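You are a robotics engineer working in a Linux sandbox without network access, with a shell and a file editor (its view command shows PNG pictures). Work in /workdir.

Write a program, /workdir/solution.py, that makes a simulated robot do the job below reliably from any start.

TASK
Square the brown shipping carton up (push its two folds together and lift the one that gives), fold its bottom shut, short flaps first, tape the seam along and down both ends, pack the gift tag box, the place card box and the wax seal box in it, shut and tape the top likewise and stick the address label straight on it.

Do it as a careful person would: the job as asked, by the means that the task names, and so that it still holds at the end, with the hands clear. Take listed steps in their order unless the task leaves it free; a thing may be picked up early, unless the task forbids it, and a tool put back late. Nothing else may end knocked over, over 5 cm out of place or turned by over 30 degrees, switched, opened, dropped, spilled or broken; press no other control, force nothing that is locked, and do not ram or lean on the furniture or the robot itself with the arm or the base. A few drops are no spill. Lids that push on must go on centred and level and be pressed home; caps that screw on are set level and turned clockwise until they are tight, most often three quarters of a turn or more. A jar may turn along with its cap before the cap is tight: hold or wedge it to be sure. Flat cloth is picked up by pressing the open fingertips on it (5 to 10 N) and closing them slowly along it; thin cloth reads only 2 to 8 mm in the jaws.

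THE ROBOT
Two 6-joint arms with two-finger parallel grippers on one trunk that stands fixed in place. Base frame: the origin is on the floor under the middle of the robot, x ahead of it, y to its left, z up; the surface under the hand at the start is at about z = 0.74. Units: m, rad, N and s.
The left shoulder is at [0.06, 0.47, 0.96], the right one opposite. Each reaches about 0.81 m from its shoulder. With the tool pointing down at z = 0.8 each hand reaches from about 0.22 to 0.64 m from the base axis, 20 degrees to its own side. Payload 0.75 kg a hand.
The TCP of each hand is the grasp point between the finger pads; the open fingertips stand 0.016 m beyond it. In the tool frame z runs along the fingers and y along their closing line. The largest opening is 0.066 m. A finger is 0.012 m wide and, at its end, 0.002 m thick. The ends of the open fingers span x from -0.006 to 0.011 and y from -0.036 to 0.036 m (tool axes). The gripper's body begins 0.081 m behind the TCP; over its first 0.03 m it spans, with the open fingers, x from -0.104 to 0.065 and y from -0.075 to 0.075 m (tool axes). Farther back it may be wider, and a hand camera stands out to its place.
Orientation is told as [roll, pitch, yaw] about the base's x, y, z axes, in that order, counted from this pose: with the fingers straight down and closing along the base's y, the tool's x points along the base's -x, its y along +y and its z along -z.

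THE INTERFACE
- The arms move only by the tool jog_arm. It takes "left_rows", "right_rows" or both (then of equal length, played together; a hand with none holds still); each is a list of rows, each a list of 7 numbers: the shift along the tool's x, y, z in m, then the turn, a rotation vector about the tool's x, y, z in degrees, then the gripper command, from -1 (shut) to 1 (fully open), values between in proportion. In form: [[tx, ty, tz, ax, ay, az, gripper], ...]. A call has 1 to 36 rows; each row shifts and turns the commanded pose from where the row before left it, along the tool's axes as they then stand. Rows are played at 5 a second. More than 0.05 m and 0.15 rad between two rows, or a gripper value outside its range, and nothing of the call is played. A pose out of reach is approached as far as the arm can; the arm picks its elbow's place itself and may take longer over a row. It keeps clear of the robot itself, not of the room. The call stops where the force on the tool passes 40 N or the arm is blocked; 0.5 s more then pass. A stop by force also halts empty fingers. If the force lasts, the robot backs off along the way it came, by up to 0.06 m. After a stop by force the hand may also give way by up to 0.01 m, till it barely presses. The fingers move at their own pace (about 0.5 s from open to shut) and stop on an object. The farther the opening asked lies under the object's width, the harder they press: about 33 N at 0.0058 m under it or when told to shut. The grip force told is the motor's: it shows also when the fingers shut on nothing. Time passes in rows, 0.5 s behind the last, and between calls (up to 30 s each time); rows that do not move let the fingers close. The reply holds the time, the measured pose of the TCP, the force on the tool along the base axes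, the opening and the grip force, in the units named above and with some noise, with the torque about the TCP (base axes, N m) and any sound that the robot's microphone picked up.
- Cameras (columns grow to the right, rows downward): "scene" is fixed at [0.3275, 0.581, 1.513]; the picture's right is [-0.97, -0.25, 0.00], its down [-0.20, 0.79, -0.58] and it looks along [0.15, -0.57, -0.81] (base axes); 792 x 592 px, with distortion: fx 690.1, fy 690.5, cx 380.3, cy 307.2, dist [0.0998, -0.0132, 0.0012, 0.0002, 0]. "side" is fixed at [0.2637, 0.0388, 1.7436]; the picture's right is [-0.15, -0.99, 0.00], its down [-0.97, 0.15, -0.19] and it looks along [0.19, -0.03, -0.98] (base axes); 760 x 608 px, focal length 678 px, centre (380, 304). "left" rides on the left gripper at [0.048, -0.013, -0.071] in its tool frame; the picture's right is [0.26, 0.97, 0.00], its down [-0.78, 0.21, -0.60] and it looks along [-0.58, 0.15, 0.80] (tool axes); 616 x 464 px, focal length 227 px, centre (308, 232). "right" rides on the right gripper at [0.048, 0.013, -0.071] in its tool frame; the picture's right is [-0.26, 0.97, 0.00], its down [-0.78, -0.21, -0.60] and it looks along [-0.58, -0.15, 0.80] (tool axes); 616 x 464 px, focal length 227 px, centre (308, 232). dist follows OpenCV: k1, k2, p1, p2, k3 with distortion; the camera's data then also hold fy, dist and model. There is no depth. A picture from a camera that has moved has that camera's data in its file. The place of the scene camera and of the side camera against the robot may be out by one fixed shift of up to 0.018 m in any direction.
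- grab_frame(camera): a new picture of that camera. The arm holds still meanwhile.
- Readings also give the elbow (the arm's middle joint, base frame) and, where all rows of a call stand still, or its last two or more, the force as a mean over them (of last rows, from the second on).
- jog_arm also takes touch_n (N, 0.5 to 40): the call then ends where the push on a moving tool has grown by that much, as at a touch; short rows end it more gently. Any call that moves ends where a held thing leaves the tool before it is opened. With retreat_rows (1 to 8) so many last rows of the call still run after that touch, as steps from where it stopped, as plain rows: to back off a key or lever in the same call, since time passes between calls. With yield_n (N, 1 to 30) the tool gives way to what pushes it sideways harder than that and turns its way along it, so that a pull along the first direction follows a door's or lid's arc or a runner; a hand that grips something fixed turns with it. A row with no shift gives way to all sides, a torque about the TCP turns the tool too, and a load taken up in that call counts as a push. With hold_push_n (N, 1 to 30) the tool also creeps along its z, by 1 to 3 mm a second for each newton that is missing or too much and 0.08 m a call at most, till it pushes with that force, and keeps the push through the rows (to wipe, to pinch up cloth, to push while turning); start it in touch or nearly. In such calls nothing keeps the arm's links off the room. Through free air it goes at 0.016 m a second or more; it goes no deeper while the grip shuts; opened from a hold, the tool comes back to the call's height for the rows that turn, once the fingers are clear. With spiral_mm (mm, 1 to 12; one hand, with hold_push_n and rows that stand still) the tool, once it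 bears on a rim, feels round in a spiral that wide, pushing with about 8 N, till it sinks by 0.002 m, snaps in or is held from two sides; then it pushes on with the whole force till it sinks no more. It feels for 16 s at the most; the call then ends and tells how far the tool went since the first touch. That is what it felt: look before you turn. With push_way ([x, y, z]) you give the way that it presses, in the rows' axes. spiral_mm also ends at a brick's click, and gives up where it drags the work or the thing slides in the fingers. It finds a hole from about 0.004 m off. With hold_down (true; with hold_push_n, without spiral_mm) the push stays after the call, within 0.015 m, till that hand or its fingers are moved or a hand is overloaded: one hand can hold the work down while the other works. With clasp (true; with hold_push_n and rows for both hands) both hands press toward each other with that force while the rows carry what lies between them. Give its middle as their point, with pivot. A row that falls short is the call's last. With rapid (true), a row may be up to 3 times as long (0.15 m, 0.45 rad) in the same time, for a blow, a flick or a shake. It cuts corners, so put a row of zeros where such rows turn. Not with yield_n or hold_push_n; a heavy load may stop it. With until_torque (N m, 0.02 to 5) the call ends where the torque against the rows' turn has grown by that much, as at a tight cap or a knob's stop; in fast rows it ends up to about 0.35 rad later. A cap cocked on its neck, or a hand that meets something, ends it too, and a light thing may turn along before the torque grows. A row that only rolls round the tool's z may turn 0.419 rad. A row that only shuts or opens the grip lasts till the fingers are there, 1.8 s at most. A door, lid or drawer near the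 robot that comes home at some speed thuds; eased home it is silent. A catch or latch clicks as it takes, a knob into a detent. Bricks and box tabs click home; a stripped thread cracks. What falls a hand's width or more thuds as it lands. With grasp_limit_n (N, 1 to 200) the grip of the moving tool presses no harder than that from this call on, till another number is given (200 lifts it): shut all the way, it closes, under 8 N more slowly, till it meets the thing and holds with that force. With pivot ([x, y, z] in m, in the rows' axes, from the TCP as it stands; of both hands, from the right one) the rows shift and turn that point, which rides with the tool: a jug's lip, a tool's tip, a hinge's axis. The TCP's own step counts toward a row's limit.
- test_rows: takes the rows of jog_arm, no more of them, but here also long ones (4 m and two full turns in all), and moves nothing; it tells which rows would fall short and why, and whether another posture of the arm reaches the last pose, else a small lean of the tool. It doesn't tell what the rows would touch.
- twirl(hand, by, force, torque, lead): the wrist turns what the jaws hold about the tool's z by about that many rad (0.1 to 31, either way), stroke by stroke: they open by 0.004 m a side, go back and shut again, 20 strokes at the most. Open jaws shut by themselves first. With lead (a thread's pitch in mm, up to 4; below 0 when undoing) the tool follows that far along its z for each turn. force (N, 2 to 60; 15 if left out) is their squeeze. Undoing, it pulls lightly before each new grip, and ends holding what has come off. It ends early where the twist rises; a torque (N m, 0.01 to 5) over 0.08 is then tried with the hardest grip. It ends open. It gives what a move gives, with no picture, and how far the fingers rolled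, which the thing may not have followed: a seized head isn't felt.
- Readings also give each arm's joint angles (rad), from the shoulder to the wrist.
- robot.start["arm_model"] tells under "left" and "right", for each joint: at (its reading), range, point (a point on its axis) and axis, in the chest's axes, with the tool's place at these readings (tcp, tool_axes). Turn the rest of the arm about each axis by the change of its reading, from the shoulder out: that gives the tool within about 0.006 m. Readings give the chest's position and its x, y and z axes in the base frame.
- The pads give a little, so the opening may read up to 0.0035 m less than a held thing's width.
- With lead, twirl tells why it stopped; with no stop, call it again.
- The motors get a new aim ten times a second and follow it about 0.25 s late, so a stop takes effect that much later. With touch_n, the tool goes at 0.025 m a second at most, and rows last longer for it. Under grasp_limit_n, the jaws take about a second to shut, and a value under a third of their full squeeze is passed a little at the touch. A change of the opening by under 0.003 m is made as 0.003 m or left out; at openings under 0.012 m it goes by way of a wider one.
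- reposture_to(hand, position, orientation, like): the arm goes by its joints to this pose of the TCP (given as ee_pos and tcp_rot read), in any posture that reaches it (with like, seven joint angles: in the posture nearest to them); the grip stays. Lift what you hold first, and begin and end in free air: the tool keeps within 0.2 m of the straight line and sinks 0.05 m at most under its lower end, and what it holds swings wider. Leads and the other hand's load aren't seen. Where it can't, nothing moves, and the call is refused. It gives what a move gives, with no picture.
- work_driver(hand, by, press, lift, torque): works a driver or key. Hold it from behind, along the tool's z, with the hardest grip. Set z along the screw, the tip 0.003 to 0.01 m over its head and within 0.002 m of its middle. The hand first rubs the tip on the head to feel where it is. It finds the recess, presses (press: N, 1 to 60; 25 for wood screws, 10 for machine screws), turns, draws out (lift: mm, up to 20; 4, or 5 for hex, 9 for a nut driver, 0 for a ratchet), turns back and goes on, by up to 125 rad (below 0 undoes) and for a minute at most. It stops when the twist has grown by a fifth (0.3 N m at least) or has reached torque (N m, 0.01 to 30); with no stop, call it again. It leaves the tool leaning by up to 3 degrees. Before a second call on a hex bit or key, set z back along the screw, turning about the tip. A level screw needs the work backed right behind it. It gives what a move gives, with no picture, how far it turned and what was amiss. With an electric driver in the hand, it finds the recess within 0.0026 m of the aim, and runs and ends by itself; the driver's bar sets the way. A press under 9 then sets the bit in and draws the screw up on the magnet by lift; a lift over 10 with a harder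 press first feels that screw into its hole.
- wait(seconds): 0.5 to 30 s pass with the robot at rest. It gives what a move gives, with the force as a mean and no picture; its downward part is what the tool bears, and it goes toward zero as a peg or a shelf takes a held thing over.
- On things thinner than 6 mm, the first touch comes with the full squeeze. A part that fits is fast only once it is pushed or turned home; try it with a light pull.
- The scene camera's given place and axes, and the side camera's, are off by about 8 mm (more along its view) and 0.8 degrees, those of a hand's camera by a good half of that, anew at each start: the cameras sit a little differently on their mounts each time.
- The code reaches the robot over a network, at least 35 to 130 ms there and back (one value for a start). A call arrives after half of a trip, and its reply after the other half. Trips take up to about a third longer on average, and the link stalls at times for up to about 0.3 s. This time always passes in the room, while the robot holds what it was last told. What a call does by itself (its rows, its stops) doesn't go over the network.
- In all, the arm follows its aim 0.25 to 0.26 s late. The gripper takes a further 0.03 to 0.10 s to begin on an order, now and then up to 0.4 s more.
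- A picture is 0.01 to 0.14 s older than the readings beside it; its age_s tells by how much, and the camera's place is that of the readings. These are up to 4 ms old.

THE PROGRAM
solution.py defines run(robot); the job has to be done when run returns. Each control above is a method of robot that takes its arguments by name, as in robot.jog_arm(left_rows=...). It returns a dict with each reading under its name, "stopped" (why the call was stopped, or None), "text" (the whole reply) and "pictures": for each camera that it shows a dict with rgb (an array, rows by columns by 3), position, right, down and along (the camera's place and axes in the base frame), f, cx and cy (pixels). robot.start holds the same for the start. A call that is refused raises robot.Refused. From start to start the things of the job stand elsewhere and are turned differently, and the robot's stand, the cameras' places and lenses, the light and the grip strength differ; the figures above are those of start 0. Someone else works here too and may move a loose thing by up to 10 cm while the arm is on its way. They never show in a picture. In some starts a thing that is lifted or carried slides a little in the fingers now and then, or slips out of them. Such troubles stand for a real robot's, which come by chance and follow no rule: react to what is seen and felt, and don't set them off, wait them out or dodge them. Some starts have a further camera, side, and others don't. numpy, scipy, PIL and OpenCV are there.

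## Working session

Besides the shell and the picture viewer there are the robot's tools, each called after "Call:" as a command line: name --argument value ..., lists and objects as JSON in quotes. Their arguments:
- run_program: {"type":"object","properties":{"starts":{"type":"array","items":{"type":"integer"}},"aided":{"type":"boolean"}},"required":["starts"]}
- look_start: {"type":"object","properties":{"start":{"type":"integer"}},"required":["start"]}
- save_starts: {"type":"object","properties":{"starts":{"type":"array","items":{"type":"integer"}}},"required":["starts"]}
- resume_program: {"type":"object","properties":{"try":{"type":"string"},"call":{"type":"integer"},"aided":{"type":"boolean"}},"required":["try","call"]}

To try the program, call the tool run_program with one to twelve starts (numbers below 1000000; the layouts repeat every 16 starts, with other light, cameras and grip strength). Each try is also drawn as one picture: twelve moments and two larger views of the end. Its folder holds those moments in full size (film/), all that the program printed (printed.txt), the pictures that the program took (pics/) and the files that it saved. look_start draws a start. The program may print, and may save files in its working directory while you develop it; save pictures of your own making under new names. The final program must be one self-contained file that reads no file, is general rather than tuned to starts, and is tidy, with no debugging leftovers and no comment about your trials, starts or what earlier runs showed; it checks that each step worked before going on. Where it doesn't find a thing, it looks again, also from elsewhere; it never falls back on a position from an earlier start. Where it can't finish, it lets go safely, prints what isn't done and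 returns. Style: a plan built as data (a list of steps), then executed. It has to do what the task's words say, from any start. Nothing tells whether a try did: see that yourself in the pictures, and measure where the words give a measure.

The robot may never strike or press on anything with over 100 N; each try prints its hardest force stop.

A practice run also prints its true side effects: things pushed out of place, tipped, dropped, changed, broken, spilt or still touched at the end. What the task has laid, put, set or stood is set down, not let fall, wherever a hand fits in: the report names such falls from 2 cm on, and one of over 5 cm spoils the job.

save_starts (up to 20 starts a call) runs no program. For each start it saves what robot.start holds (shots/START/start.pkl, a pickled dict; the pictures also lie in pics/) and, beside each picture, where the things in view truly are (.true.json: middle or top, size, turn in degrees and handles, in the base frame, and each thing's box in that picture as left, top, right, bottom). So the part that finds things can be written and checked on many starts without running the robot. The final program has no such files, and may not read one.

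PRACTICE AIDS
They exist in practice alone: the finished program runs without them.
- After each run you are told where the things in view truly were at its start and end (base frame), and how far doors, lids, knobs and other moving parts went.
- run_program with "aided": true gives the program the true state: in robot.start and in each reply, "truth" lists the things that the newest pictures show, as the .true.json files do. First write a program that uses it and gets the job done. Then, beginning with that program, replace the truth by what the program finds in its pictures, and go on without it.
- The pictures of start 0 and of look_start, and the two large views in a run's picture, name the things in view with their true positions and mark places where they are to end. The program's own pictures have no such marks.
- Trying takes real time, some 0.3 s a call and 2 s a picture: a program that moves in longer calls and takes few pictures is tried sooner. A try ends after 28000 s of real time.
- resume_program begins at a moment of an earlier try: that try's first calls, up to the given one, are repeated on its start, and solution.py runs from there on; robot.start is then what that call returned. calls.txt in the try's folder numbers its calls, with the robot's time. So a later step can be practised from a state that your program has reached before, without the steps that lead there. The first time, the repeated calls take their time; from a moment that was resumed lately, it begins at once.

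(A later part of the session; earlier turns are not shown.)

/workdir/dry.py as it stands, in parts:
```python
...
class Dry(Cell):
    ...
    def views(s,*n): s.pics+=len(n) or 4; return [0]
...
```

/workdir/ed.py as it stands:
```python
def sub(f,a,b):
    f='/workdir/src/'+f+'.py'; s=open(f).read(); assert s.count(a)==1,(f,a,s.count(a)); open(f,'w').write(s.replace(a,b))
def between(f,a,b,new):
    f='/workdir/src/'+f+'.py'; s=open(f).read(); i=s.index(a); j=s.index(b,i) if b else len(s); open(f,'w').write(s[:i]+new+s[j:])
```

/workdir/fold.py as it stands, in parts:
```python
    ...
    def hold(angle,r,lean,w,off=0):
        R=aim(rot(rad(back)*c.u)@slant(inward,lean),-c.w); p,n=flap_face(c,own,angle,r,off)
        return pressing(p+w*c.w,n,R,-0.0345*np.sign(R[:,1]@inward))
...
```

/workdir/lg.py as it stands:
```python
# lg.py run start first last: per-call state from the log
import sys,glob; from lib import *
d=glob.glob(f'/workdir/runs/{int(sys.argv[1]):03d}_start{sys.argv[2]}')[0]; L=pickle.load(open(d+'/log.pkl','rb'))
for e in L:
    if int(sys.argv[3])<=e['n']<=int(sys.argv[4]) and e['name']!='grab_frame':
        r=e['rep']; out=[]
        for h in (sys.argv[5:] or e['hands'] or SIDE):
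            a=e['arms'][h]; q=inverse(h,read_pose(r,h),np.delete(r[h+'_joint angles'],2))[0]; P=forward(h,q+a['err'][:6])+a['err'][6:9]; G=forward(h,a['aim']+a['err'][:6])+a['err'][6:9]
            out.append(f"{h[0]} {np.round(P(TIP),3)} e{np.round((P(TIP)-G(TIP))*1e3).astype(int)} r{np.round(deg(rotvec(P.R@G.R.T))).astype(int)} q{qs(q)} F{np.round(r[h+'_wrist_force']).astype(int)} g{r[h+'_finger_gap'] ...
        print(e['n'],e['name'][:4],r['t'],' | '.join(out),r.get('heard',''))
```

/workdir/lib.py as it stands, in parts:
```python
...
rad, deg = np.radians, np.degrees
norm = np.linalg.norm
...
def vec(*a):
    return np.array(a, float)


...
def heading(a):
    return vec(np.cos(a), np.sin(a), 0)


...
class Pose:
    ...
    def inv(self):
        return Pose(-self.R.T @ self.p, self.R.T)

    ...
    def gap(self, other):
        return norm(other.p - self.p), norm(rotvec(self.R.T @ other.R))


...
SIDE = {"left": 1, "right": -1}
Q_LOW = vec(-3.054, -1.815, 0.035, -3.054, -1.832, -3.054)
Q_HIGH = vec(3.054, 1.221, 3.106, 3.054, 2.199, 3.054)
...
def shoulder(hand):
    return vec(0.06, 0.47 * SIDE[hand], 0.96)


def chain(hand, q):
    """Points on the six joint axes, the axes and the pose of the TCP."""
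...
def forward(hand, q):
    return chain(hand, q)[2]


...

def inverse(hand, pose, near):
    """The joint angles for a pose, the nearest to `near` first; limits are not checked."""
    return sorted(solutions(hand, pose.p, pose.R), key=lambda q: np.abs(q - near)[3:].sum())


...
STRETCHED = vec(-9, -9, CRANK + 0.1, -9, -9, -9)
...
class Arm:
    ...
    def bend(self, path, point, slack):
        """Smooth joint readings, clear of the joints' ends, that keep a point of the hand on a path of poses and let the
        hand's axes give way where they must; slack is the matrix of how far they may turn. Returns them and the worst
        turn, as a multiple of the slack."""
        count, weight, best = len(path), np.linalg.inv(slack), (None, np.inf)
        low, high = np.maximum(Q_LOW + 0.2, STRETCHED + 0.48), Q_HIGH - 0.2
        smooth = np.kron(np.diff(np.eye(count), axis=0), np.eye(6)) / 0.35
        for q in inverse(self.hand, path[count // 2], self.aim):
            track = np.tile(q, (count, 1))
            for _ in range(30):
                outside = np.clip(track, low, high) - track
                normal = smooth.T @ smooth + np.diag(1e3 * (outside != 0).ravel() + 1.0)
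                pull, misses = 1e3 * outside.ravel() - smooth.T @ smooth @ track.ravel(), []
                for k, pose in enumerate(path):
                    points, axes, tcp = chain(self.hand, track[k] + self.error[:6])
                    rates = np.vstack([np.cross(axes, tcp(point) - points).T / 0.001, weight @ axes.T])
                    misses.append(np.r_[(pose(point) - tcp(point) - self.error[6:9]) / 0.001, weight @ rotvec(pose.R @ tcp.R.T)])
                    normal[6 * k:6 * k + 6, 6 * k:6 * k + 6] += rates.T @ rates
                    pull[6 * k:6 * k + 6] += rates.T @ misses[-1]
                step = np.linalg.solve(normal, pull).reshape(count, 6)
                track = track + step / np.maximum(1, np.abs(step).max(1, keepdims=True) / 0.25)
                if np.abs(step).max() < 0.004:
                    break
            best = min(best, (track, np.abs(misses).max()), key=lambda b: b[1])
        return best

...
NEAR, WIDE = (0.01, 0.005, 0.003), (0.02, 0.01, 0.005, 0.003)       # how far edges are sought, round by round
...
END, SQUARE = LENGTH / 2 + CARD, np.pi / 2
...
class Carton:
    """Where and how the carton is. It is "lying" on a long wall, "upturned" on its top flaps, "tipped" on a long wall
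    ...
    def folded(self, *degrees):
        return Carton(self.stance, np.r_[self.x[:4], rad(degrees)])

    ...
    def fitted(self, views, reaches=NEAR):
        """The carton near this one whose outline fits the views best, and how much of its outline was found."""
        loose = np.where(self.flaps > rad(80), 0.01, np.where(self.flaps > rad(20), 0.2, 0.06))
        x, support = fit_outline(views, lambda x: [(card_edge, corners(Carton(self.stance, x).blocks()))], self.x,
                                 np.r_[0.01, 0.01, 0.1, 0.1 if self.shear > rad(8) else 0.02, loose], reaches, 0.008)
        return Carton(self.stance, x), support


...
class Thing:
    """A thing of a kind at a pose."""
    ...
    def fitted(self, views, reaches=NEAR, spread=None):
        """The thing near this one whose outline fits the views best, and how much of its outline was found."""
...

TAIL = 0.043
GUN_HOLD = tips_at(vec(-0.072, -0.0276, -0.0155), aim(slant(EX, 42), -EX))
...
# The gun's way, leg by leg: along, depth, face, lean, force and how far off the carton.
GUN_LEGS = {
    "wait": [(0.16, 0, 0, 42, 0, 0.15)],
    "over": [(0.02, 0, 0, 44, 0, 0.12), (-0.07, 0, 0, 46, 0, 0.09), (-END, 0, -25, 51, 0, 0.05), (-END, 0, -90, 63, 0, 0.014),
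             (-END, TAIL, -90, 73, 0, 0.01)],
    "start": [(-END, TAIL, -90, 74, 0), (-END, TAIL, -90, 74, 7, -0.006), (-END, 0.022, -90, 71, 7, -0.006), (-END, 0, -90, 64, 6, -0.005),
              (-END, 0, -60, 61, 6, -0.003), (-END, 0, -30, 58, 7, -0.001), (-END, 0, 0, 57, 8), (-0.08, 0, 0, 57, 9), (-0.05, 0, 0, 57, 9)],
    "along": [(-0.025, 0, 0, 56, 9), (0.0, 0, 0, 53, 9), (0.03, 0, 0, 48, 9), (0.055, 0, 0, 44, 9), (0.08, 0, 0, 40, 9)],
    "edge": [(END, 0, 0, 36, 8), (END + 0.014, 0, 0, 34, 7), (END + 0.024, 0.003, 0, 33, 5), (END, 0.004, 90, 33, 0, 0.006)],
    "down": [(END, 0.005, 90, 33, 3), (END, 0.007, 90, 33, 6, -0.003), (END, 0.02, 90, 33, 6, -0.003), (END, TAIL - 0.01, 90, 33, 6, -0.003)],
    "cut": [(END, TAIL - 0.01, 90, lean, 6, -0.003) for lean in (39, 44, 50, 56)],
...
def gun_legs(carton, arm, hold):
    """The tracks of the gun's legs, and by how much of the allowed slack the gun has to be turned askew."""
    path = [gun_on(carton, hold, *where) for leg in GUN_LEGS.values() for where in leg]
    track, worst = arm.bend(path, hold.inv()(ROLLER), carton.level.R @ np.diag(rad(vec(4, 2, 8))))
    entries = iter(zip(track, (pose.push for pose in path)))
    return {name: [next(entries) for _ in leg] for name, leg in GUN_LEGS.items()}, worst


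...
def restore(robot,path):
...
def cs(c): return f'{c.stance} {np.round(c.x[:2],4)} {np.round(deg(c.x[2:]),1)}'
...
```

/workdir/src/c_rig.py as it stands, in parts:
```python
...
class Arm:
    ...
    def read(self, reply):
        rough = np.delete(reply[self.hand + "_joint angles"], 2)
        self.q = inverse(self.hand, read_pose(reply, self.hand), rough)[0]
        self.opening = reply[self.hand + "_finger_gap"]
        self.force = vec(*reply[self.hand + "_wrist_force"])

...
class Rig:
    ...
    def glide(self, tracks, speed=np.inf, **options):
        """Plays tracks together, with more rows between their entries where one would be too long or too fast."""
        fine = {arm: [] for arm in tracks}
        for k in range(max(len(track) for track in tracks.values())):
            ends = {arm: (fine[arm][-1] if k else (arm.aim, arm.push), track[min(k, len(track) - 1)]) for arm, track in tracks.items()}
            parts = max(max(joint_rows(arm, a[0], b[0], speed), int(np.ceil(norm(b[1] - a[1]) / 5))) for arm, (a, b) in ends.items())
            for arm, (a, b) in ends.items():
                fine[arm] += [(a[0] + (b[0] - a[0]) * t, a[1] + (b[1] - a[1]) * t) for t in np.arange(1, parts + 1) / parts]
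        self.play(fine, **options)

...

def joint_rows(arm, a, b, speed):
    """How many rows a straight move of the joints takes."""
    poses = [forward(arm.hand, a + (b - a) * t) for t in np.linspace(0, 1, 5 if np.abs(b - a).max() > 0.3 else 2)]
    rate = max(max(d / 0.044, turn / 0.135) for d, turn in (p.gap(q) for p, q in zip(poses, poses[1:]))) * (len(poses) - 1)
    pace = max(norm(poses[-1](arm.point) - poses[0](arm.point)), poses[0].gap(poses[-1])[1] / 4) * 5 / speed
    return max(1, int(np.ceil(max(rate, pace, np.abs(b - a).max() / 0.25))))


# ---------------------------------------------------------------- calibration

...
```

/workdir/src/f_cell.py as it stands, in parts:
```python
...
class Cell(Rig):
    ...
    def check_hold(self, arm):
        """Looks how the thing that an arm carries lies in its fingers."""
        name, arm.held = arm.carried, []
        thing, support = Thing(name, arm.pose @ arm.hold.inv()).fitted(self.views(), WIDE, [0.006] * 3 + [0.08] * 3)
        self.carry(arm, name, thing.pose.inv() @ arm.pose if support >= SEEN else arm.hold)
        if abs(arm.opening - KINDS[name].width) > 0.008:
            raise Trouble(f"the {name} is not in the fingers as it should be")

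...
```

```bash
cd /workdir; for a in "15 193 198" "15 438 446" "6 219 226" "6 292 299" "9 226 232" "12 186 192"; do echo "== $a"; python3 lg.py 73 $a left | cut -c1-170;  python3 - <<E
import pickle,glob
a="$a".split(); L=pickle.load(open(f'/workdir/runs/073_start{a[0]}/log.pkl','rb'))
for e in L:
    if int(a[1])<=e['n']<=int(a[2]):
        print('   ',e['n'],e['rep']['left_grip_force'],[(t['name'].replace('brown shipping carton ',''),t['now']) for t in e['rep'].get('truth',[]) if 'now' in t and 'flap' in t['name'] and ('front' in t['name'] or 'back' in t['name']) and abs(t['now'])>20])
E
done 2>&1 | cut -c1-200
```

```text
== 15 193 198
193 jog_ 293.5 l [ 0.437 -0.006  1.121] e[ 0 -1 -2] r[0 0 0] q[ 64  20  68 -45  53 -74] F[-6 13 -9] g21.7 
194 jog_ 294.3 l [ 0.437 -0.006  1.121] e[ 0 -1 -2] r[0 0 0] q[ 64  20  68 -45  53 -74] F[-5 12 -8] g21.7 
195 jog_ 296.3 l [ 0.44  -0.065  1.044] e[-1 -1  0] r[0 0 0] q[ 67  41  44 -44  67 -93] F[-8 21 -9] g21.7 
196 jog_ 302.8 l [0.423 0.062 1.084] e[ 1  0 -2] r[0 0 0] q[ 62   9  89 -50  51 -69] F[  5 -10   4] g22.0 rip, rip, rip, rip
197 jog_ 305.6 l [0.423 0.062 1.084] e[ 2  1 -2] r[0 0 0] q[ 62   9  89 -50  50 -69] F[  5 -10   4] g22.0 
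198 jog_ 309.5 l [0.391 0.237 1.056] e[ 2  3 -3] r[1 0 0] q[ 46 -23 135 -74  22 -38] F[ 4 -5  2] g22.0 rip, rip, rip
    193 33.2 [('front bottom flap', 90.2), ('back bottom flap', 90.0)]
    194 33.5 [('front bottom flap', 90.2), ('back bottom flap', 90.0)]
    195 32.8 [('front bottom flap', 90.2), ('back bottom flap', 90.0)]
    196 33.2 [('front bottom flap', 90.2), ('back bottom flap', 90.2)]
    197 33.1 [('front bottom flap', 90.2), ('back bottom flap', 90.2)]
    198 32.7 [('front bottom flap', 90.2), ('back bottom flap', 90.2)]
== 15 438 446
438 jog_ 659.1 l [ 0.439 -0.067  1.047] e[-2 -1 -3] r[1 0 0] q[ 64  28  68 -45  40 -73] F[-6 14 -5] g21.7 
439 jog_ 660.0 l [ 0.444 -0.066  1.05 ] e[2 1 0] r[0 0 0] q[ 63  29  67 -44  41 -74] F[-8 15 -7] g21.7 
440 jog_ 662.0 l [ 0.432 -0.123  0.973] e[1 1 2] r[0 0 0] q[ 68  48  45 -45  54 -92] F[-8 20 -6] g21.7 
441 jog_ 668.5 l [0.437 0.004 1.01 ] e[ 4  2 -5] r[0 1 0] q[ 62  20  88 -55  38 -64] F[  6 -12   1] g21.7 rip, rip, rip, rip
442 jog_ 671.4 l [0.437 0.005 1.01 ] e[ 4  3 -5] r[0 1 0] q[ 62  20  88 -55  38 -64] F[  5 -11   1] g21.7 
443 jog_ 675.0 l [0.43  0.183 0.983] e[ 4  5 -5] r[2 0 0] q[  45   -4  132 -125   18   13] F[ 6 -8 -2] g21.7 rip
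444 jog_ 676.1 l [0.429 0.183 0.983] e[ 4  6 -5] r[2 0 0] q[  45   -4  132 -125   18   13] F[ 6 -6 -1] g21.7 
445 jog_ 679.8 l [0.429 0.184 0.983] e[ 3  6 -5] r[2 0 0] q[  45   -4  132 -125   18   13] F[ 5 -6 -2] g21.7 snap, rip
446 repo 681.0 l [0.429 0.184 0.983] e[ 3  6 -5] r[2 0 0] q[  45   -4  132 -125   18   13] F[ 6 -5 -2] g21.7 
    438 33.2 [('back top flap', 90.2), ('front top flap', 89.9)]
    439 32.8 [('back top flap', 90.2), ('front top flap', 89.9)]
    440 33.0 [('back top flap', 90.2), ('front top flap', 89.9)]
    441 32.5 [('back top flap', 90.1), ('front top flap', 90.1)]
    442 33.0 [('back top flap', 90.1), ('front top flap', 90.1)]
    443 33.7 [('back top flap', 90.1), ('front top flap', 90.1)]
    444 32.4 [('back top flap', 90.1), ('front top flap', 90.1)]
    445 32.5 [('front top flap', 90.1), ('back top flap', 90.1)]
    446 32.6 [('front top flap', 90.1), ('back top flap', 90.1)]
== 6 219 226
219 jog_ 312.6 l [ 0.401 -0.018  1.127] e[ 0  0 -1] r[1 0 0] q[ 67  21  65 -45  59 -73] F[ -5  13 -10] g21.6 
220 jog_ 313.4 l [ 0.401 -0.019  1.127] e[ 0 -1 -1] r[0 0 0] q[ 67  21  64 -44  60 -73] F[-5 14 -9] g21.6 
221 jog_ 315.4 l [ 0.402 -0.078  1.047] e[-2  0 -1] r[0 0 0] q[ 70  40  45 -43  69 -93] F[-7 16 -8] g21.6 
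222 jog_ 322.0 l [0.385 0.046 1.084] e[ 0 -2 -8] r[0 1 0] q[ 66  11  86 -49  57 -68] F[  4 -11   3] g22.7 rip
223 jog_ 324.8 l [0.385 0.047 1.084] e[ 0 -2 -8] r[0 1 0] q[ 66  10  86 -49  56 -68] F[  4 -11   3] g22.7 
224 jog_ 328.4 l [0.351 0.221 1.058] e[-1 -1 -7] r[1 0 0] q[ 54 -25 134 -66  30 -42] F[ 4 -6  1] g22.7 snap
225 jog_ 329.4 l [0.351 0.221 1.058] e[-1 -1 -6] r[1 0 0] q[ 54 -25 134 -66  30 -42] F[ 3 -7  0] g22.7 
226 jog_ 332.4 l [0.351 0.221 1.058] e[-1 -1 -6] r[ 1  0 -1] q[ 54 -25 134 -66  30 -42] F[ 2 -6  0] g22.7 
    219 23.7 [('back bottom flap', 90.1), ('front bottom flap', 90.2)]
    220 23.6 [('back bottom flap', 90.1), ('front bottom flap', 90.2)]
    221 24.0 [('back bottom flap', 90.1), ('front bottom flap', 90.2)]
    222 24.6 [('back bottom flap', 90.1), ('front bottom flap', 90.3)]
    223 24.3 [('front bottom flap', 90.3), ('back bottom flap', 89.8)]
    224 24.2 [('front bottom flap', 90.0), ('back bottom flap', 81.9)]
    225 23.6 [('front bottom flap', 87.0), ('back bottom flap', 81.9)]
    226 24.3 [('back bottom flap', 81.9), ('front bottom flap', 87.0)]
== 6 292 299
292 jog_ 418.8 l [ 0.385 -0.019  1.124] e[-3  0 -2] r[0 0 0] q[ 69  20  67 -49  61 -68] F[-4 13 -9] g21.9 
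293 jog_ 419.5 l [ 0.388 -0.021  1.127] e[ 1 -2  1] r[0 0 0] q[ 69  20  66 -49  61 -68] F[-5 11 -7] g21.9 
294 jog_ 421.5 l [ 0.393 -0.079  1.047] e[ 0 -1  2] r[-1  0  0] q[ 71  41  44 -46  71 -89] F[-6 19 -9] g21.9 
295 jog_ 427.9 l [0.374 0.046 1.084] e[ 1 -1 -5] r[1 0 0] q[ 68  10  88 -52  58 -63] F[  5 -12   3] g22.1 rip, rip
296 jog_ 430.7 l [0.374 0.047 1.084] e[ 2  0 -5] r[1 0 0] q[ 68  10  88 -52  58 -63] F[  4 -10   1] g22.1 
297 jog_ 434.3 l [0.344 0.221 1.059] e[ 3  0 -4] r[2 0 0] q[ 57 -25 135 -71  34 -36] F[ 3 -8  1] g21.9 rip, snap
298 jog_ 435.3 l [0.344 0.221 1.059] e[ 3  0 -4] r[2 0 0] q[ 57 -25 136 -71  34 -36] F[ 3 -7  0] g21.9 
299 jog_ 438.6 l [0.344 0.222 1.059] e[ 3  1 -4] r[2 0 0] q[ 57 -25 136 -71  34 -36] F[ 3 -6 -1] g21.9 
    292 24.2 [('front bottom flap', 90.2), ('back bottom flap', 89.9)]
    293 24.0 [('front bottom flap', 90.2), ('back bottom flap', 89.9)]
    294 24.0 [('front bottom flap', 90.3), ('back bottom flap', 90.0)]
    295 23.9 [('front bottom flap', 90.3), ('back bottom flap', 90.3)]
    296 24.3 [('front bottom flap', 90.3), ('back bottom flap', 90.3)]
    297 23.8 [('front bottom flap', 90.3), ('back bottom flap', 90.3)]
    298 24.7 [('front bottom flap', 90.3), ('back bottom flap', 90.3)]
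    299 23.8 [('back bottom flap', 90.3), ('front bottom flap', 90.3)]
== 9 226 232
226 jog_ 315.3 l [ 0.412 -0.002  1.116] e[-2 -1 -2] r[1 0 0] q[ 67  19  71 -49  53 -70] F[-5 14 -9] g21.6 
227 jog_ 316.1 l [ 0.415 -0.003  1.119] e[ 1 -1  0] r[0 0 0] q[ 67  19  70 -49  53 -70] F[-6 12 -9] g21.6 
228 jog_ 318.1 l [ 0.42  -0.058  1.04 ] e[1 0 0] r[0 0 0] q[ 70  41  44 -45  68 -90] F[-7 20 -9] g21.6 
229 jog_ 324.5 l [0.4   0.066 1.081] e[ 2  0 -1] r[0 0 0] q[ 66   9  91 -53  51 -65] F[  5 -10   4] g21.9 rip, rip
230 jog_ 327.3 l [0.401 0.067 1.081] e[ 3  1 -1] r[0 0 0] q[ 66   9  91 -53  51 -65] F[  4 -11   3] g21.9 
231 jog_ 331.0 l [0.368 0.238 1.053] e[ 1  1 -2] r[0 0 0] q[ 54 -25 138 -80  26 -30] F[ 3 -8  3] g21.9 rip, rip, rip
232 jog_ 332.0 l [0.368 0.239 1.053] e[ 1  2 -2] r[0 0 0] q[ 53 -25 138 -79  26 -30] F[ 4 -6  0] g21.9 
    226 32.9 [('front bottom flap', 90.3), ('back bottom flap', 90.3)]
    227 33.2 [('front bottom flap', 90.3), ('back bottom flap', 90.3)]
    228 33.4 [('front bottom flap', 90.3), ('back bottom flap', 90.3)]
    229 33.1 [('front bottom flap', 90.3), ('back bottom flap', 90.3)]
    230 33.3 [('front bottom flap', 90.3), ('back bottom flap', 90.3)]
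    231 32.9 [('front bottom flap', 90.3), ('back bottom flap', 90.3)]
    232 33.0 [('front bottom flap', 90.3), ('back bottom flap', 90.3)]
== 12 186 192
186 jog_ 279.2 l [0.425 0.01  1.119] e[-4  0 -5] r[ 1  0 -1] q[ 65  21  68 -52  59 -67] F[-6 14 -9] g21.9 
187 jog_ 280.1 l [0.43  0.01  1.125] e[ 2 -1  2] r[0 0 0] q[ 65  22  65 -52  60 -68] F[ -7  14 -10] g21.9 
188 jog_ 282.1 l [ 0.44  -0.045  1.049] e[0 1 5] r[0 0 0] q[ 66  41  44 -49  70 -90] F[ -8  19 -10] g21.9 
189 jog_ 288.5 l [0.407 0.075 1.086] e[ 1 -1 -2] r[0 0 0] q[ 64  11  88 -56  58 -62] F[  5 -11   3] g21.9 rip, rip, rip
190 jog_ 291.4 l [0.407 0.076 1.086] e[ 1  0 -2] r[0 0 0] q[ 64  11  88 -56  58 -62] F[  4 -10   3] g21.9 
191 jog_ 295.0 l [0.358 0.245 1.06 ] e[1 1 0] r[1 0 0] q[ 56 -24 136 -76  37 -31] F[ 4 -7  2] g21.9 rip, rip, rip
192 jog_ 296.0 l [0.358 0.245 1.06 ] e[1 1 0] r[1 0 0] q[ 56 -24 136 -77  37 -31] F[ 4 -7  2] g21.9 
    186 32.9 [('front bottom flap', 90.2), ('back bottom flap', 90.3)]
    187 33.4 [('front bottom flap', 90.2), ('back bottom flap', 90.3)]
    188 32.7 [('front bottom flap', 90.2), ('back bottom flap', 90.3)]
    189 33.1 [('front bottom flap', 90.3), ('back bottom flap', 90.3)]
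    190 32.9 [('front bottom flap', 90.3), ('back bottom flap', 90.3)]
    191 33.0 [('front bottom flap', 90.3), ('back bottom flap', 90.3)]
    192 32.6 [('front bottom flap', 90.3), ('back bottom flap', 90.3)]
```

```bash
cd /workdir; cat > fr.py <<'E'
import sys,glob; from lib import *
for d in sorted(glob.glob('/workdir/runs/07[0-3]_start*'))+sorted(glob.glob('/workdir/runs/069_start*')):
    L=pickle.load(open(d+'/log.pkl','rb')); out=[]
    for h in SIDE:
        T=[]
        for e in L:
            r=e['rep']
            if e['name']!='jog_arm' or h not in e['hands'] or r['stopped']: continue
            a=e['arms'][h]
            if norm(a['push'])>0 or a['load'][0]>0: continue
            q=np.delete(r[h+'_joint angles'],2); P,A,tcp=chain(h,q); F=vec(*r[h+'_wrist_force']); M=vec(*r[h+'_wrist_torque'])
            T.append(np.r_[((np.cross(tcp.p-P,F)+M)*A).sum(1),a['trend']])
        T=np.array(T)
        if len(T)<5: continue
        out.append(h[0]+' '+' '.join(f'{np.median(T[T[:,6+j]>0.9,j]):5.2f}/{np.median(T[T[:,6+j]<-0.9,j]):5.2f}' for j in range(6)))
    g=[e['rep'][h+'_grip_force'] for e in L for h in SIDE if h+'_grip_force' in e['rep']]
    print(d[14:],' | '.join(out),'grip',np.round(np.percentile(g,95)))
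E
python3 fr.py 2>/dev/null; python3 - <<'E'
import pickle
L=pickle.load(open('/workdir/runs/073_start12/log.pkl','rb'))
for e in L:
    if e['n']==436: print(e['rep']['text'][:1500])
E
```

```text
070_start3  grip 33.0
071_start1 l  0.13/-0.06 -0.41/ 2.33 -1.69/ 1.65  0.27/ 0.29 -0.54/ 0.45  0.08/-0.05 | r -0.14/ 0.02  0.43/ 2.11 -2.18/ 1.95 -0.02/-0.08 -0.30/-0.12  0.03/-0.03 grip 24.0
071_start15 l -0.07/-0.17 -0.81/ 1.27 -1.94/ 1.89 -0.09/ 0.33 -0.34/ 1.25  0.01/-0.02 | r -0.06/ 0.00 -1.10/ 1.71 -1.24/ 1.48  0.02/-0.06 -0.20/-0.00  0.02/-0.03 grip 33.0
071_start3 l  0.07/-0.19 -0.85/ 1.30 -1.51/ 1.52 -0.12/ 0.12 -0.11/ 0.36  0.02/-0.01 | r -0.05/-0.07 -0.96/ 1.33 -1.36/ 1.34 -0.01/-0.06 -0.59/ 0.19  0.03/-0.01 grip 33.0
072_start3 l  0.16/ 0.12 -0.64/ 1.23 -1.25/ 1.63 -0.10/ 0.09  0.02/ 0.25  0.02/-0.02 | r  0.04/-0.09 -0.87/ 1.43 -1.15/ 1.49  0.06/ 0.09 -0.38/ 0.54  0.01/-0.04 grip 33.0
073_start1 l -0.06/ 0.15 -0.54/ 1.71 -1.61/ 2.06 -0.09/ 0.17  0.00/ 0.96  0.03/-0.03 | r -0.18/-0.08 -1.39/ 1.56 -1.76/ 1.69 -0.01/ 0.06 -0.01/-0.38  0.03/-0.05 grip 33.0
073_start12 l -0.16/-0.04 -1.12/ 1.05 -1.81/ 1.73 -0.08/ 0.20 -0.17/ 0.10  0.02/-0.03 | r  0.07/ 0.23 -0.83/ 1.84 -1.52/ 1.79 -0.06/ 0.01 -0.26/-0.04  0.03/-0.02 grip 33.0
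073_start15 l -0.04/-0.00 -1.02/ 1.56 -1.67/ 1.76 -0.06/ 0.27 -0.22/ 0.34  0.01/-0.02 | r -0.11/ 0.01 -1.14/ 1.81 -1.21/ 1.50 -0.03/-0.04 -0.25/ 0.12  0.02/-0.02 grip 33.0
073_start6 l  0.02/-0.10 -0.45/ 1.08 -2.27/ 1.80 -0.08/ 0.17 -0.37/ 1.36  0.03/-0.05 | r -0.16/-0.00 -0.94/ 1.37 -1.62/ 1.59  0.11/-0.00 -0.44/ 0.05  0.02/-0.01 grip 24.0
073_start8 l -0.08/ 0.21 -0.40/ 1.18 -2.04/ 1.87  0.08/ 0.14 -0.25/ 0.65  0.03/-0.03 | r  0.02/ 0.02 -0.75/ 1.74 -0.84/ 1.31 -0.07/ 0.05 -0.36/ 0.29  0.02/-0.02 grip 28.0
073_start9 l -0.10/-0.05 -0.37/ 1.25 -1.84/ 2.02 -0.00/ 0.13 -0.13/ 0.19  0.02/-0.02 | r -0.06/-0.01 -1.10/ 1.62 -1.49/ 1.72  0.06/-0.02 -0.35/-0.12  0.02/-0.01 grip 33.0
069_start15 l -0.06/ 0.04  0.04/ 0.72 -2.63/ 2.83  0.05/ 0.28  0.27/-0.84  0.03/-0.02 | r -0.20/-0.04 -0.17/ 1.72 -1.74/ 2.77 -0.16/-0.13 -0.33/-0.27 -0.00/-0.02 grip 26.0
069_start3 l -0.15/-0.17 -0.78/ 1.79 -1.52/ 1.48  0.04/ 0.35 -0.31/-0.00  0.02/-0.03 | r -0.01/ 0.00 -0.53/ 1.27 -1.43/ 1.57 -0.01/-0.09 -0.49/-0.09  0.02/-0.05 grip 33.0
t: 633.2
left_ee_pos: [0.4218, -0.0973, 0.9708]
left_tcp_rot: [0.498, 0.806, -2.838]
left_wrist_force: [-7.2, 17.8, -4.8]
left_wrist_torque: [-0.08, -0.2, -0.16]
left_finger_gap: 0.0219
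left_grip_force: 33.2
left_joint angles: [1.18, 0.808, 0.0, 0.869, 2.32, -0.937, 1.59]
left_elbow: [0.159, 0.2311, 1.1241]
right_ee_pos: [0.422, 0.0335, 0.8485]
right_tcp_rot: [0.232, 1.267, -2.927]
right_wrist_force: [-0.7, -4.0, 3.2]
right_wrist_torque: [0.08, 0.19, 0.19]
right_finger_gap: 0.0
right_grip_force: 23.5
right_joint angles: [1.246, 1.005, 0.0, 1.143, -1.473, 1.166, -1.131]
right_elbow: [0.1511, -0.2, 1.0709]
left joints allow a turn about the tool's z of: [4.538, -1.396]
chest position: [0.0001, -0.0, 0.96]
chest axes: [[1.0, 0.0, 0.0], [0.0, 1.0, 0.0001], [0.0, -0.0001, 1.0]]
stops so far: 1, the hardest at 40 N
stopped in row 9 (left hand): the force on the tool passed its limit at 40 N (the readings are from after the stop); the commanded pose is now the measured one
```

```bash
cd /workdir; cat ed.py
python3 - <<'E'
from ed import *
sub('src/c_rig.py','''            parts = max(max(joint_rows(arm, a[0], b[0], speed), int(np.ceil(norm(b[1] - a[1]) / 5))) for arm, (a, b) in ends.items())
            for arm, (a, b) in ends.items():
                fine[arm] += [(a[0] + (b[0] - a[0]) * t, a[1] + (b[1] - a[1]) * t) for t in np.arange(1, parts + 1) / parts]
''','''            marks = np.linspace(0, 1, 2 + int(max(np.abs(b[0] - a[0]).max() for a, b in ends.values()) / 0.1))
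            rows = np.r_[0, np.cumsum(np.max([rows_needed(arm, a, b, marks, speed) for arm, (a, b) in ends.items()], 0) + 1e-6)]
            for t in np.interp(np.linspace(0, rows[-1], int(rows[-1]) + 2)[1:], rows, marks):
                for arm, (a, b) in ends.items():
                    fine[arm].append((a[0] + (b[0] - a[0]) * t, a[1] + (b[1] - a[1]) * t))
''')
s=open('src/c_rig.py').read()
a=s.index('def joint_rows'); b=s.index('# ---------------------------------------------------------------- calibration')
s=s[:a]+'''def rows_needed(arm, a, b, marks, speed):
    """How many rows a straight move of the joints takes from mark to mark. Near full stretch the joints' friction reads
    as a great force, so the arm has to rise and fold slowly there."""
    qs, rows = a[0] + (b[0] - a[0]) * marks[:, None], []
    poses, step = [forward(arm.hand, q) for q in qs], qs[1] - qs[0]
    for q, here, there in zip(qs, poses, poses[1:]):
        distance, turn = here.gap(there)
        pace = max(norm(there(arm.point) - here(arm.point)), turn / 4) * 5 / speed
        folding = max(step[2], -2 * step[1]) / (0.01 * np.exp(max(0, q[2] + step[2] / 2 - 0.76) / 0.14))
        rows.append(max(distance / 0.044, turn / 0.135, pace, folding, np.abs(step).max() / 0.25, norm(b[1] - a[1]) * marks[1] / 5))
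    return rows


'''+s[b:]
open('src/c_rig.py','w').write(s)
sub('src/f_cell.py','''        name, arm.held = arm.carried, []
        thing, support = Thing(name, arm.pose @ arm.hold.inv()).fitted(self.views(), WIDE, [0.006] * 3 + [0.08] * 3)
''','''        name, arm.held, closing = arm.carried, [], np.abs(arm.hold.R[:, 1])
        spread = np.r_[0.006 - 0.0045 * closing, 0.012 + 0.07 * closing]
        thing, support = Thing(name, arm.pose @ arm.hold.inv()).fitted(self.views(), WIDE, spread)
''')
E
grep -n joint_rows src/*.py dry.py; cat dry.py
```

```text
def sub(f,a,b):
    f='/workdir/src/'+f+'.py'; s=open(f).read(); assert s.count(a)==1,(f,a,s.count(a)); open(f,'w').write(s.replace(a,b))
def between(f,a,b,new):
    f='/workdir/src/'+f+'.py'; s=open(f).read(); i=s.index(a); j=s.index(b,i) if b else len(s); open(f,'w').write(s[:i]+new+s[j:])
src/c_rig.py:199:            parts = max(max(joint_rows(arm, a[0], b[0], speed), int(np.ceil(norm(b[1] - a[1]) / 5))) for arm, (a, b) in ends.items())
src/c_rig.py:249:def joint_rows(arm, a, b, speed):
# kinematic dry run of the whole plan on saved layouts: arms reach their aim exactly, perception returns what is expected
import sys,os,io,pickle,time
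import lib
from lib import *
from functools import partial
W=pickle.load(open(os.environ.get('W','/workdir/worlds16.pkl'),'rb')); START=pickle.load(open('/workdir/shots/15/start.pkl','rb'))
class Refused(Exception): pass
class Fake:
    start=START; Refused=Refused; t=0
    def rep(s):
        r=dict(stopped=None,text='',t=round(s.t,1),heard='')
        for h,a in s.cell.arms.items():
            p=forward(h,a.aim); r[h+'_ee_pos']=p.p; r[h+'_tcp_rot']=Rotation.from_matrix(p.R@DOWN).as_euler('xyz')
            r[h+'_joint angles']=np.insert(a.aim,2,0); r[h+'_finger_gap']=s.width; r[h+'_wrist_force']=[0,0,0]
        return r
    def jog_arm(s,**k): s.t+=0.6+0.2*len(k.get('left_rows') or k.get('right_rows')); return s.rep()
    def wait(s,seconds): s.t+=seconds; return s.rep()
    def reposture_to(s,**k): s.cell.tags.append('hop'); return s.rep()
class Dry(Cell):
    def look(s,n): s.pics+=1
    def views(s,*n): s.pics+=len(n) or 4; return [0]
    def spot(s,views,guesses,within=0): return guesses[0],0.9
    def approach(s,name,*ways):
        if name in KINDS: s.robot.width=KINDS[name].width
        s.target=name; super().approach(name,*ways)
    def begin(s,*ways):
        s.free=True; super().begin(*ways); s.free=False
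    def play(s,tracks,**o):
        n=max(len(t) for t in tracks.values()); fixed=s.obstacles('carton','board',s.target)
        for k in list(range(0,n,3))+[n-1]:
            qs={a:(tracks[a][min(k,len(tracks[a])-1)][0] if a in tracks else a.aim) for a in s.arms.values()}; B={a:arm_blocks(a,q) for a,q in qs.items()}
            for a in tracks:
                q=qs[a]; note(s,'q3'+a.hand[0],deg(q[2])); note(s,'lim',deg(min((q-Q_LOW).min(),(Q_HIGH-q).min()))); note(s,'table',1e3*clearance(B[a][8:12],s.table)); note(s,'body',1e3*clearance(B[a][:-1],fixed[:1])); note(s,'obst',1e3*clearance(B[a],fixed[1:]),lambda:who(a,B[a],{n:t.blocks() for n,t in s.things.items() if n not in('carton','board',s.target,a.carried)}|dict(leaf=fixed[1:2])))
                if getattr(s,'free',0) and a.carried!='tape gun' and k>2: note(s,'touch',1e3*clearance(B[a],s.carton.blocks()),lambda:who(a,B[a],{f'c{j}':[b] for j,b in enumerate(s.carton.blocks())}))
            note(s,'arms',1e3*clearance(B[s.left],B[s.right]),lambda:who(s.left,B[s.left],{f'r{j}':[b] for j,b in enumerate(B[s.right])}))
        super().play(tracks,**o)
def who(a,B,T):
    n=min(T,key=lambda n:clearance(B,T[n])); return f'{a.hand[0]}{np.argmin([clearance([b],T[n]) for b in B])}/{n[:5]}'
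def note(s,k,v,f=None):
    if k=='obst' and v<4 and f and f().startswith('l9/tape'): return
    if v<s.low.get(k,1e9):
        s.low[k]=v
        if v<WARN[k]:
            fr=sys._getframe(1)
            while fr.f_code.co_name in('play','glide','move','swing','stay','travel','begin','approach','settle','gl','watch','locate','sync','grip','pinch','release'): last=fr.f_code.co_name; fr=fr.f_back
            s.who[k]=f'[{f() if f else ""} {last}:{fr.f_lineno}]'
Carton.fitted=lambda s,*a:(s,0.9); Thing.fitted=lambda s,*a:(s,0.9)
lib.seen_inside=lambda *a:True; lib.tape_shares=lambda *a:(1,1,1); lib.agreement=lambda *a:np.ones(1)
for f in ('slide',):
    def wrapd(f,g):
        def h(cell,*a,**k): cell.tags.append(f if f=='slide' else f'push{a[1]:.2f}'); return g(cell,*a,**k)
        return h
    setattr(lib,f,wrapd(f,getattr(lib,f)))
_gl=lib.gun_legs
def gl(c,a,h): r=_gl(c,a,h); note(CELL[0],'-askew',-r[1]*10); return r
lib.gun_legs=gl; CELL=[None]
WARN=dict(touch=5,table=4,q3l=41,q3r=41,lim=6,body=3,obst=4,arms=0); WARN['-askew']=-15
def dry(s,verbose):
    w=W[s]; robot=Fake(); robot.width=0; cell=robot.cell=CELL[0]=Dry(robot); cell.mat=w['mat']; cell.pics=0; cell.target=None
    for a in cell.arms.values(): a.aim=a.q=parked(a); a.command=forward(a.hand,a.aim)
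    cell.things={n:Carton('lying',x) if n=='carton' else Thing(n).at(x) for n,x in w.items() if n!='mat'}
    b=np.array([w[n] for n in BOXES]); cell.things['board']=Thing('board').at(np.r_[b[:,:2].mean(0),b[0,2]])
    out=[]; t=time.time()
    for k,(text,step,*args) in list(enumerate(PLAN+[('leave',leave)]))[2:]:
        cell.low={}; cell.who={}; cell.tags=[]; err=None
        try: step(cell,*args)
        except Trouble as e:
            import traceback; err=f'{e} @'+'<'.join(f'{f.name}:{f.lineno}' for f in traceback.extract_tb(sys.exc_info()[2])[:0:-1][:4])
        bad=' '.join(f'{n}={v:.0f}{cell.who.get(n,"")}' for n,v in cell.low.items() if v<WARN[n] or verbose)
        c=cell.carton.x; where=f'({c[0]:.2f},{c[1]:.2f},{deg(c[2]):.0f})' if cell.tags or step is roll_up else ''
        if bad or err or where: out.append(f'{k}:{step.__name__[:10]}{where}{"".join("+"+t for t in cell.tags)} {bad}'+(f' FAIL {err}' if err else ''))
        if err: break
    return f'#{s} t={robot.t:.0f} p={cell.pics} cpu={time.time()-t:.0f} '+(' | ' if not verbose else '\n').join(out)
if __name__=='__main__':
    from multiprocessing import Pool
    S=[int(a) for a in sys.argv[1:] if a[0]!='-'] or list(W)
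    with Pool(2) as p:
        for r in p.imap(partial(dry,verbose='-v' in sys.argv),S): print(r,flush=True)Traceback (most recent call last):
  File "<stdin>", line 2, in <module>
  File "/workdir/ed.py", line 2, in sub
    f='/workdir/src/'+f+'.py'; s=open(f).read(); assert s.count(a)==1,(f,a,s.count(a)); open(f,'w').write(s.replace(a,b))
                                 ~~~~^^^
FileNotFoundError: [Errno 2] No such file or directory: '/workdir/src/src/c_rig.py.py'
```

```bash
cd /workdir; python3 - <<'E'
from ed import *
sub('c_rig','''            parts = max(max(joint_rows(arm, a[0], b[0], speed), int(np.ceil(norm(b[1] - a[1]) / 5))) for arm, (a, b) in ends.items())
            for arm, (a, b) in ends.items():
                fine[arm] += [(a[0] + (b[0] - a[0]) * t, a[1] + (b[1] - a[1]) * t) for t in np.arange(1, parts + 1) / parts]
''','''            marks = np.linspace(0, 1, 2 + int(max(np.abs(b[0] - a[0]).max() for a, b in ends.values()) / 0.1))
            rows = np.r_[0, np.cumsum(np.max([rows_needed(arm, a, b, marks, speed) for arm, (a, b) in ends.items()], 0) + 1e-6)]
            for t in np.interp(np.linspace(0, rows[-1], int(rows[-1] - 1e-3) + 2)[1:], rows, marks):
                for arm, (a, b) in ends.items():
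                    fine[arm].append((a[0] + (b[0] - a[0]) * t, a[1] + (b[1] - a[1]) * t))
''')
between('c_rig','def joint_rows','# ---------------------------------------------------------------- calibration','''def rows_needed(arm, a, b, marks, speed):
    """How many rows a straight move of the joints takes from mark to mark. Near full stretch the joints' friction reads
    as a great force, so the arm has to rise and fold slowly there."""
    qs, rows = a[0] + (b[0] - a[0]) * marks[:, None], []
    poses, step = [forward(arm.hand, q) for q in qs], qs[1] - qs[0]
    for q, here, there in zip(qs, poses, poses[1:]):
        distance, turn = here.gap(there)
        pace = max(norm(there(arm.point) - here(arm.point)), turn / 4) * 5 / speed
        folding = max(step[2], -2 * step[1]) / (0.01 * np.exp(max(0, q[2] + step[2] / 2 - 0.76) / 0.14))
        rows.append(max(distance / 0.044, turn / 0.135, pace, folding, np.abs(step).max() / 0.25, norm(b[1] - a[1]) * marks[1] / 5))
    return rows


''')
sub('f_cell','''        name, arm.held = arm.carried, []
        thing, support = Thing(name, arm.pose @ arm.hold.inv()).fitted(self.views(), WIDE, [0.006] * 3 + [0.08] * 3)
''','''        name, arm.held, closing = arm.carried, [], np.abs(arm.hold.R[:, 1])
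        spread = np.r_[0.006 - 0.0045 * closing, 0.012 + 0.07 * closing]
        thing, support = Thing(name, arm.pose @ arm.hold.inv()).fitted(self.views(), WIDE, spread)
''')
E
./mk; cat > t.py <<'E'
from lib import *
import lib
base=dict(GUN_LEGS)
T=0.04
new=dict(base,
 over=[(0.02, 0, 0, 44, 0, 0.12), (-0.07, 0, 0, 46, 0, 0.09), (-END, 0, -25, 51, 0, 0.05), (-END, 0, -90, 63, 0, 0.012),(-END, T, -90, 72, 0, 0.007)],
 start=[(-END, T, -90, 73, 0), (-END, T, -90, 73, 4, -0.012), (-END, 0.02, -90, 72, 4, -0.012), (-END, 0, -90, 68, 4, -0.011),
              (-END, 0, -60, 65, 5, -0.008), (-END, 0, -30, 63, 7, -0.005), (-END, 0, 0, 62, 8,-0.003), (-0.08, 0, 0, 62, 9,-0.003), (-0.05, 0, 0, 62, 9,-0.003)],
 along=[(-0.025, 0, 0, 62, 9,-0.003), (0.0, 0, 0, 61, 9,-0.003), (0.03, 0, 0, 58, 9,-0.003), (0.055, 0, 0, 53, 9,-0.003), (0.08, 0, 0, 46, 9,-0.003)],
 edge=[(END-0.005, 0, 0, 37, 8,-0.003), (END + 0.014, 0, 0, 34, 7), (END + 0.024, 0.003, 0, 33, 5), (END, 0.004, 90, 33, 0, 0.006)])
for st,n in ((6,218),(15,192),(15,437),(12,185),(12,432),(9,225),(8,235)):
    c=restore(None,(73,n,st)); K=c.carton; print('start',st,n,cs(K),'dist',norm(K.x[:2]-shoulder('left')[:2]).round(3))
    for L in (base,new):
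        lib.GUN_LEGS=L; legs,w=gun_legs(K,c.left,GUN_HOLD); Q=np.array([q for l in legs.values() for q,_ in l])
        print('  askew %.2f'%w,'q3',qs(Q[:,2].min()),qs(Q[:,2].max()),'start',qs(legs['start'][1][0]),'along',[tuple(qs(q[3:5])) for q,_ in legs['along'][::2]+legs['edge'][::3]],'q2min',qs(Q[:,1].min()))
E
python3 t.py | sed 's/np.int64//g'
```

```text
start 6 218 upturned [0.3756 0.0281] [-79.2  87.2  44.4  87.9  42.2  88. ] dist 0.543
  askew 0.95 q3 44 152 start [ 69  40  44 -44  72 -92] along [((-53), (51)), ((-61), (40)), ((-73), (28)), ((-79), (23)), ((-98), (19))] q2min -39
  askew 0.77 q3 44 152 start [ 69  40  44 -44  74 -91] along [((-48), (58)), ((-52), (51)), ((-64), (35)), ((-75), (25)), ((-98), (19))] q2min -39
start 15 192 upturned [0.4091 0.0408] [-79.6  90.   40.8  87.9  43.9  87.7] dist 0.553
  askew 0.91 q3 44 151 start [ 67  40  44 -44  70 -93] along [((-53), (48)), ((-61), (35)), ((-74), (22)), ((-83), (16)), ((-106), (14))] q2min -37
  askew 0.92 q3 44 151 start [ 67  40  44 -44  72 -91] along [((-49), (55)), ((-52), (47)), ((-65), (30)), ((-77), (18)), ((-105), (14))] q2min -37
start 15 437 upright [ 0.4243 -0.0155] [-88.9  89.7  44.6  87.9  42.2  88. ] dist 0.607
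  askew 1.33 q3 44 146 start [ 68  48  44 -44  57 -94] along [((-62), (34)), ((-88), (21)), ((-127), (18)), ((-144), (22)), ((-164), (30))] q2min -26
  askew 1.33 q3 44 146 start [ 67  48  44 -44  58 -93] along [((-52), (41)), ((-65), (31)), ((-106), (18)), ((-129), (22)), ((-164), (30))] q2min -26
start 12 185 upturned [0.3978 0.0538] [-73.6  89.9  42.3  88.   42.9  87.9] dist 0.536
  askew 1.10 q3 44 153 start [ 66  41  44 -46  72 -91] along [((-55), (54)), ((-63), (43)), ((-74), (33)), ((-79), (29)), ((-94), (24))] q2min -39
  askew 0.86 q3 44 153 start [ 66  40  44 -46  74 -89] along [((-51), (60)), ((-55), (53)), ((-66), (39)), ((-76), (30)), ((-93), (25))] q2min -39
start 12 432 upright [ 0.4143 -0.01  ] [-92.5  90.2  41.5  88.   41.9  88. ] dist 0.597
  askew 1.40 q3 44 140 start [ 67  48  44 136 -57  84] along [((127), (-26)), ((132), (-6)), ((143), (13)), ((145), (21)), ((149), (31))] q2min -23
  askew 1.40 q3 44 141 start [ 67  48  45 -43  59 -95] along [((-49), (36)), ((-50), (23)), ((-42), (-3)), ((-36), (-18)), ((-31), (-30))] q2min -23
start 9 225 upturned [0.3894 0.0443] [-79.7  87.   43.2  87.9  42.5  88. ] dist 0.538
  askew 0.96 q3 44 152 start [ 70  41  44 -45  71 -93] along [((-54), (51)), ((-62), (39)), ((-74), (28)), ((-81), (22)), ((-99), (18))] q2min -38
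  askew 0.76 q3 44 152 start [ 70  40  44 -45  72 -91] along [((-50), (57)), ((-54), (50)), ((-66), (34)), ((-77), (24)), ((-98), (19))] q2min -38
start 8 235 upturned [ 0.3681 -0.0017] [-89.9  90.   42.5  87.9  42.6  87.8] dist 0.563
  askew 1.06 q3 44 145 start [ 74  41  44 -47  63 -99] along [((-53), (40)), ((-56), (24)), ((-53), (5)), ((-49), (-3)), ((-39), (-13))] q2min -33
  askew 1.06 q3 44 145 start [ 73  40  44 -46  65 -98] along [((-50), (48)), ((-51), (38)), ((-49), (14)), ((-44), (-1)), ((-36), (-13))] q2min -33
```

```bash
cd /workdir; python3 - <<'E'
from ed import *
sub('a_geo','''def inverse(''','''def inverse(''')
sub('c_rig','''        low, high = np.maximum(Q_LOW + 0.2, STRETCHED + 0.48), Q_HIGH - 0.2
        smooth''','''        smooth''')
sub('c_rig','''            track = np.tile(q, (count, 1))
''','''            track, low, high = np.tile(q, (count, 1)), np.maximum(Q_LOW + 0.2, STRETCHED + 0.5), Q_HIGH - 0.2
            (low if q[4] > 0 else high)[4] = 0.2 * np.sign(q[4])
''')
sub('c_rig',"Smooth joint readings, clear of the joints' ends, that keep","Smooth joint readings, clear of the joints' ends and of a straight wrist, that keep")
between('l_tape','GUN_LEGS = {','    "down"','''GUN_LEGS = {
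    "wait": [(0.16, 0, 0, 42, 0, 0.15)],
    "over": [(0.02, 0, 0, 44, 0, 0.12), (-0.07, 0, 0, 46, 0, 0.09), (-END, 0, -25, 51, 0, 0.05), (-END, 0, -90, 63, 0, 0.012),
             (-END, TAIL, -90, 72, 0, 0.007)],
    "start": [(-END, TAIL, -90, 73, 0), (-END, TAIL, -90, 73, 4, -0.012), (-END, 0.02, -90, 72, 4, -0.012), (-END, 0, -90, 68, 4, -0.011),
              (-END, 0, -60, 65, 5, -0.008), (-END, 0, -30, 63, 7, -0.005), *((along, 0, 0, 62, 9, -0.003) for along in (-END, -0.08, -0.05))],
    "along": [(along, 0, 0, lean, 9, -0.003) for along, lean in ((-0.025, 62), (0, 61), (0.03, 58), (0.055, 53), (0.08, 46))],
    "edge": [(END - 0.005, 0, 0, 37, 8, -0.003), (END + 0.014, 0, 0, 34, 7), (END + 0.024, 0.003, 0, 33, 5), (END, 0.004, 90, 33, 0, 0.006)],
''')
sub('l_tape','TAIL = 0.043','TAIL = 0.041')
E
./mk; cat > t.py <<'E'
from lib import *
from multiprocessing import Pool
c=restore(None,(73,218,6)); c.left.error[:]=0
def f(a):
    st,d,rel=a; b=rad(-54); K=Carton(st,np.r_[shoulder('left')[:2]+d*heading(b)[:2],b+rad(rel),SQUARE]).folded(90,90,90,90)
    legs,w=gun_legs(K,c.left,GUN_HOLD); Q=np.array([q for l in legs.values() for q,_ in l])
    return f'{w:4.1f}{"+" if Q[5,4]>0 else "-"}{deg(np.abs(np.diff(Q[5:,3])).max()):3.0f}'
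R=range(-50,-4,5)
with Pool(2) as p:
  for st in ('upturned','upright'):
    print(st,' '.join(f'{r:8d}' for r in R))
    for d in np.arange(0.48,0.63,0.02): print(f'{d:.2f}     ',' '.join(p.map(f,[(st,d,r) for r in R])),flush=True)
E
time OMP_NUM_THREADS=1 python3 t.py
```

```text
upturned      -50      -45      -40      -35      -30      -25      -20      -15      -10       -5
0.48       3.0+ 16  2.8+ 18  2.3- 14  1.7+ 12  1.3- 10  0.8+  8  0.4+  6  0.3+  5  0.4+  5  0.5+  4
0.50       3.1+ 17  2.9- 15  2.2+ 16  1.6+ 14  1.2+ 13  0.8+ 10  0.4+  7  0.4+  6  1.0+  5  1.1+  4
0.52       3.3+ 17  2.9- 15  2.1+ 17  1.5+ 16  1.1+ 14  0.8+ 11  0.5+  8  0.9+  7  1.3+  6  1.7+  5
0.54       3.3+ 17  2.8- 14  2.0+ 19  1.4+ 17  1.0+ 15  0.7+ 12  1.1+  9  1.5+  8  2.0+  7  2.4+  6
0.56       3.4+ 17  3.4+ 20  1.9+ 19  1.4+ 18  1.0+ 15  1.2+ 12  1.7+ 10  2.2-  9  2.6+  8  3.0-  7
0.58       3.3+ 18  3.4+ 20  1.8+ 20  1.3+ 18  1.4+ 16  1.9+ 13  2.3+ 11  2.8- 10  3.2+  8  3.6-  7
0.60       3.3+ 17  3.3+ 21  1.7+ 20  1.5+ 19  1.9+ 16  2.4+ 14  2.9+ 12  3.4- 10  3.8+  9  4.1+  7
0.62       3.2+ 17  3.3+ 21  1.7+ 20  2.0+ 18  2.5- 14  3.0- 13  3.5- 12  3.9+ 11  4.5-  9  7.5-  8
upright      -50      -45      -40      -35      -30      -25      -20      -15      -10       -5
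0.48       4.2+ 23  3.5+ 22  2.3+ 26  1.9+ 24  1.4+ 21  1.1+ 16  0.9+ 11  0.5+  7  0.3+  5  0.3+  4
0.50       4.1+ 24  3.5+ 23  2.1+ 25  1.7+ 25  1.3+ 21  0.9+ 17  0.5+ 13  0.4+  9  0.4+  6  0.4+  5
0.52       3.7+ 25  3.8+ 24  3.0+ 24  1.6+ 24  1.2+ 21  0.8+ 18  0.5+ 13  0.4+ 10  0.6+  7  0.9+  5
0.54       3.4+ 25  3.5+ 24  2.9+ 24  1.9+ 23  1.1+ 21  0.8+ 17  0.5+ 14  1.1+ 11  1.2+  8  1.6+  6
0.56       4.4- 13  3.3+ 25  2.8+ 25  2.3+ 23  1.2+ 20  0.8+ 17  0.9+ 14  1.4+ 11  1.9+  9  2.3+  7
0.58       5.5+ 19  3.1+ 25  2.6+ 25  2.2+ 23  1.2+ 21  1.1+ 18  1.6+ 15  2.1+ 12  2.5+  9  2.9+  7
0.60       5.3+ 19  3.0+ 26  2.5+ 26  2.0+ 24  1.3+ 21  1.8+ 18  2.3+ 15  2.7+ 12  3.2+ 10  3.5+  8
0.62       5.1+ 19  2.9+ 26  2.3+ 26  1.9+ 24  1.9+ 21  2.4+ 19  2.9+ 16  3.4+ 13  3.8+ 10  4.1+  8
real	0m17.115s
user	0m29.478s
sys	0m0.114s
```

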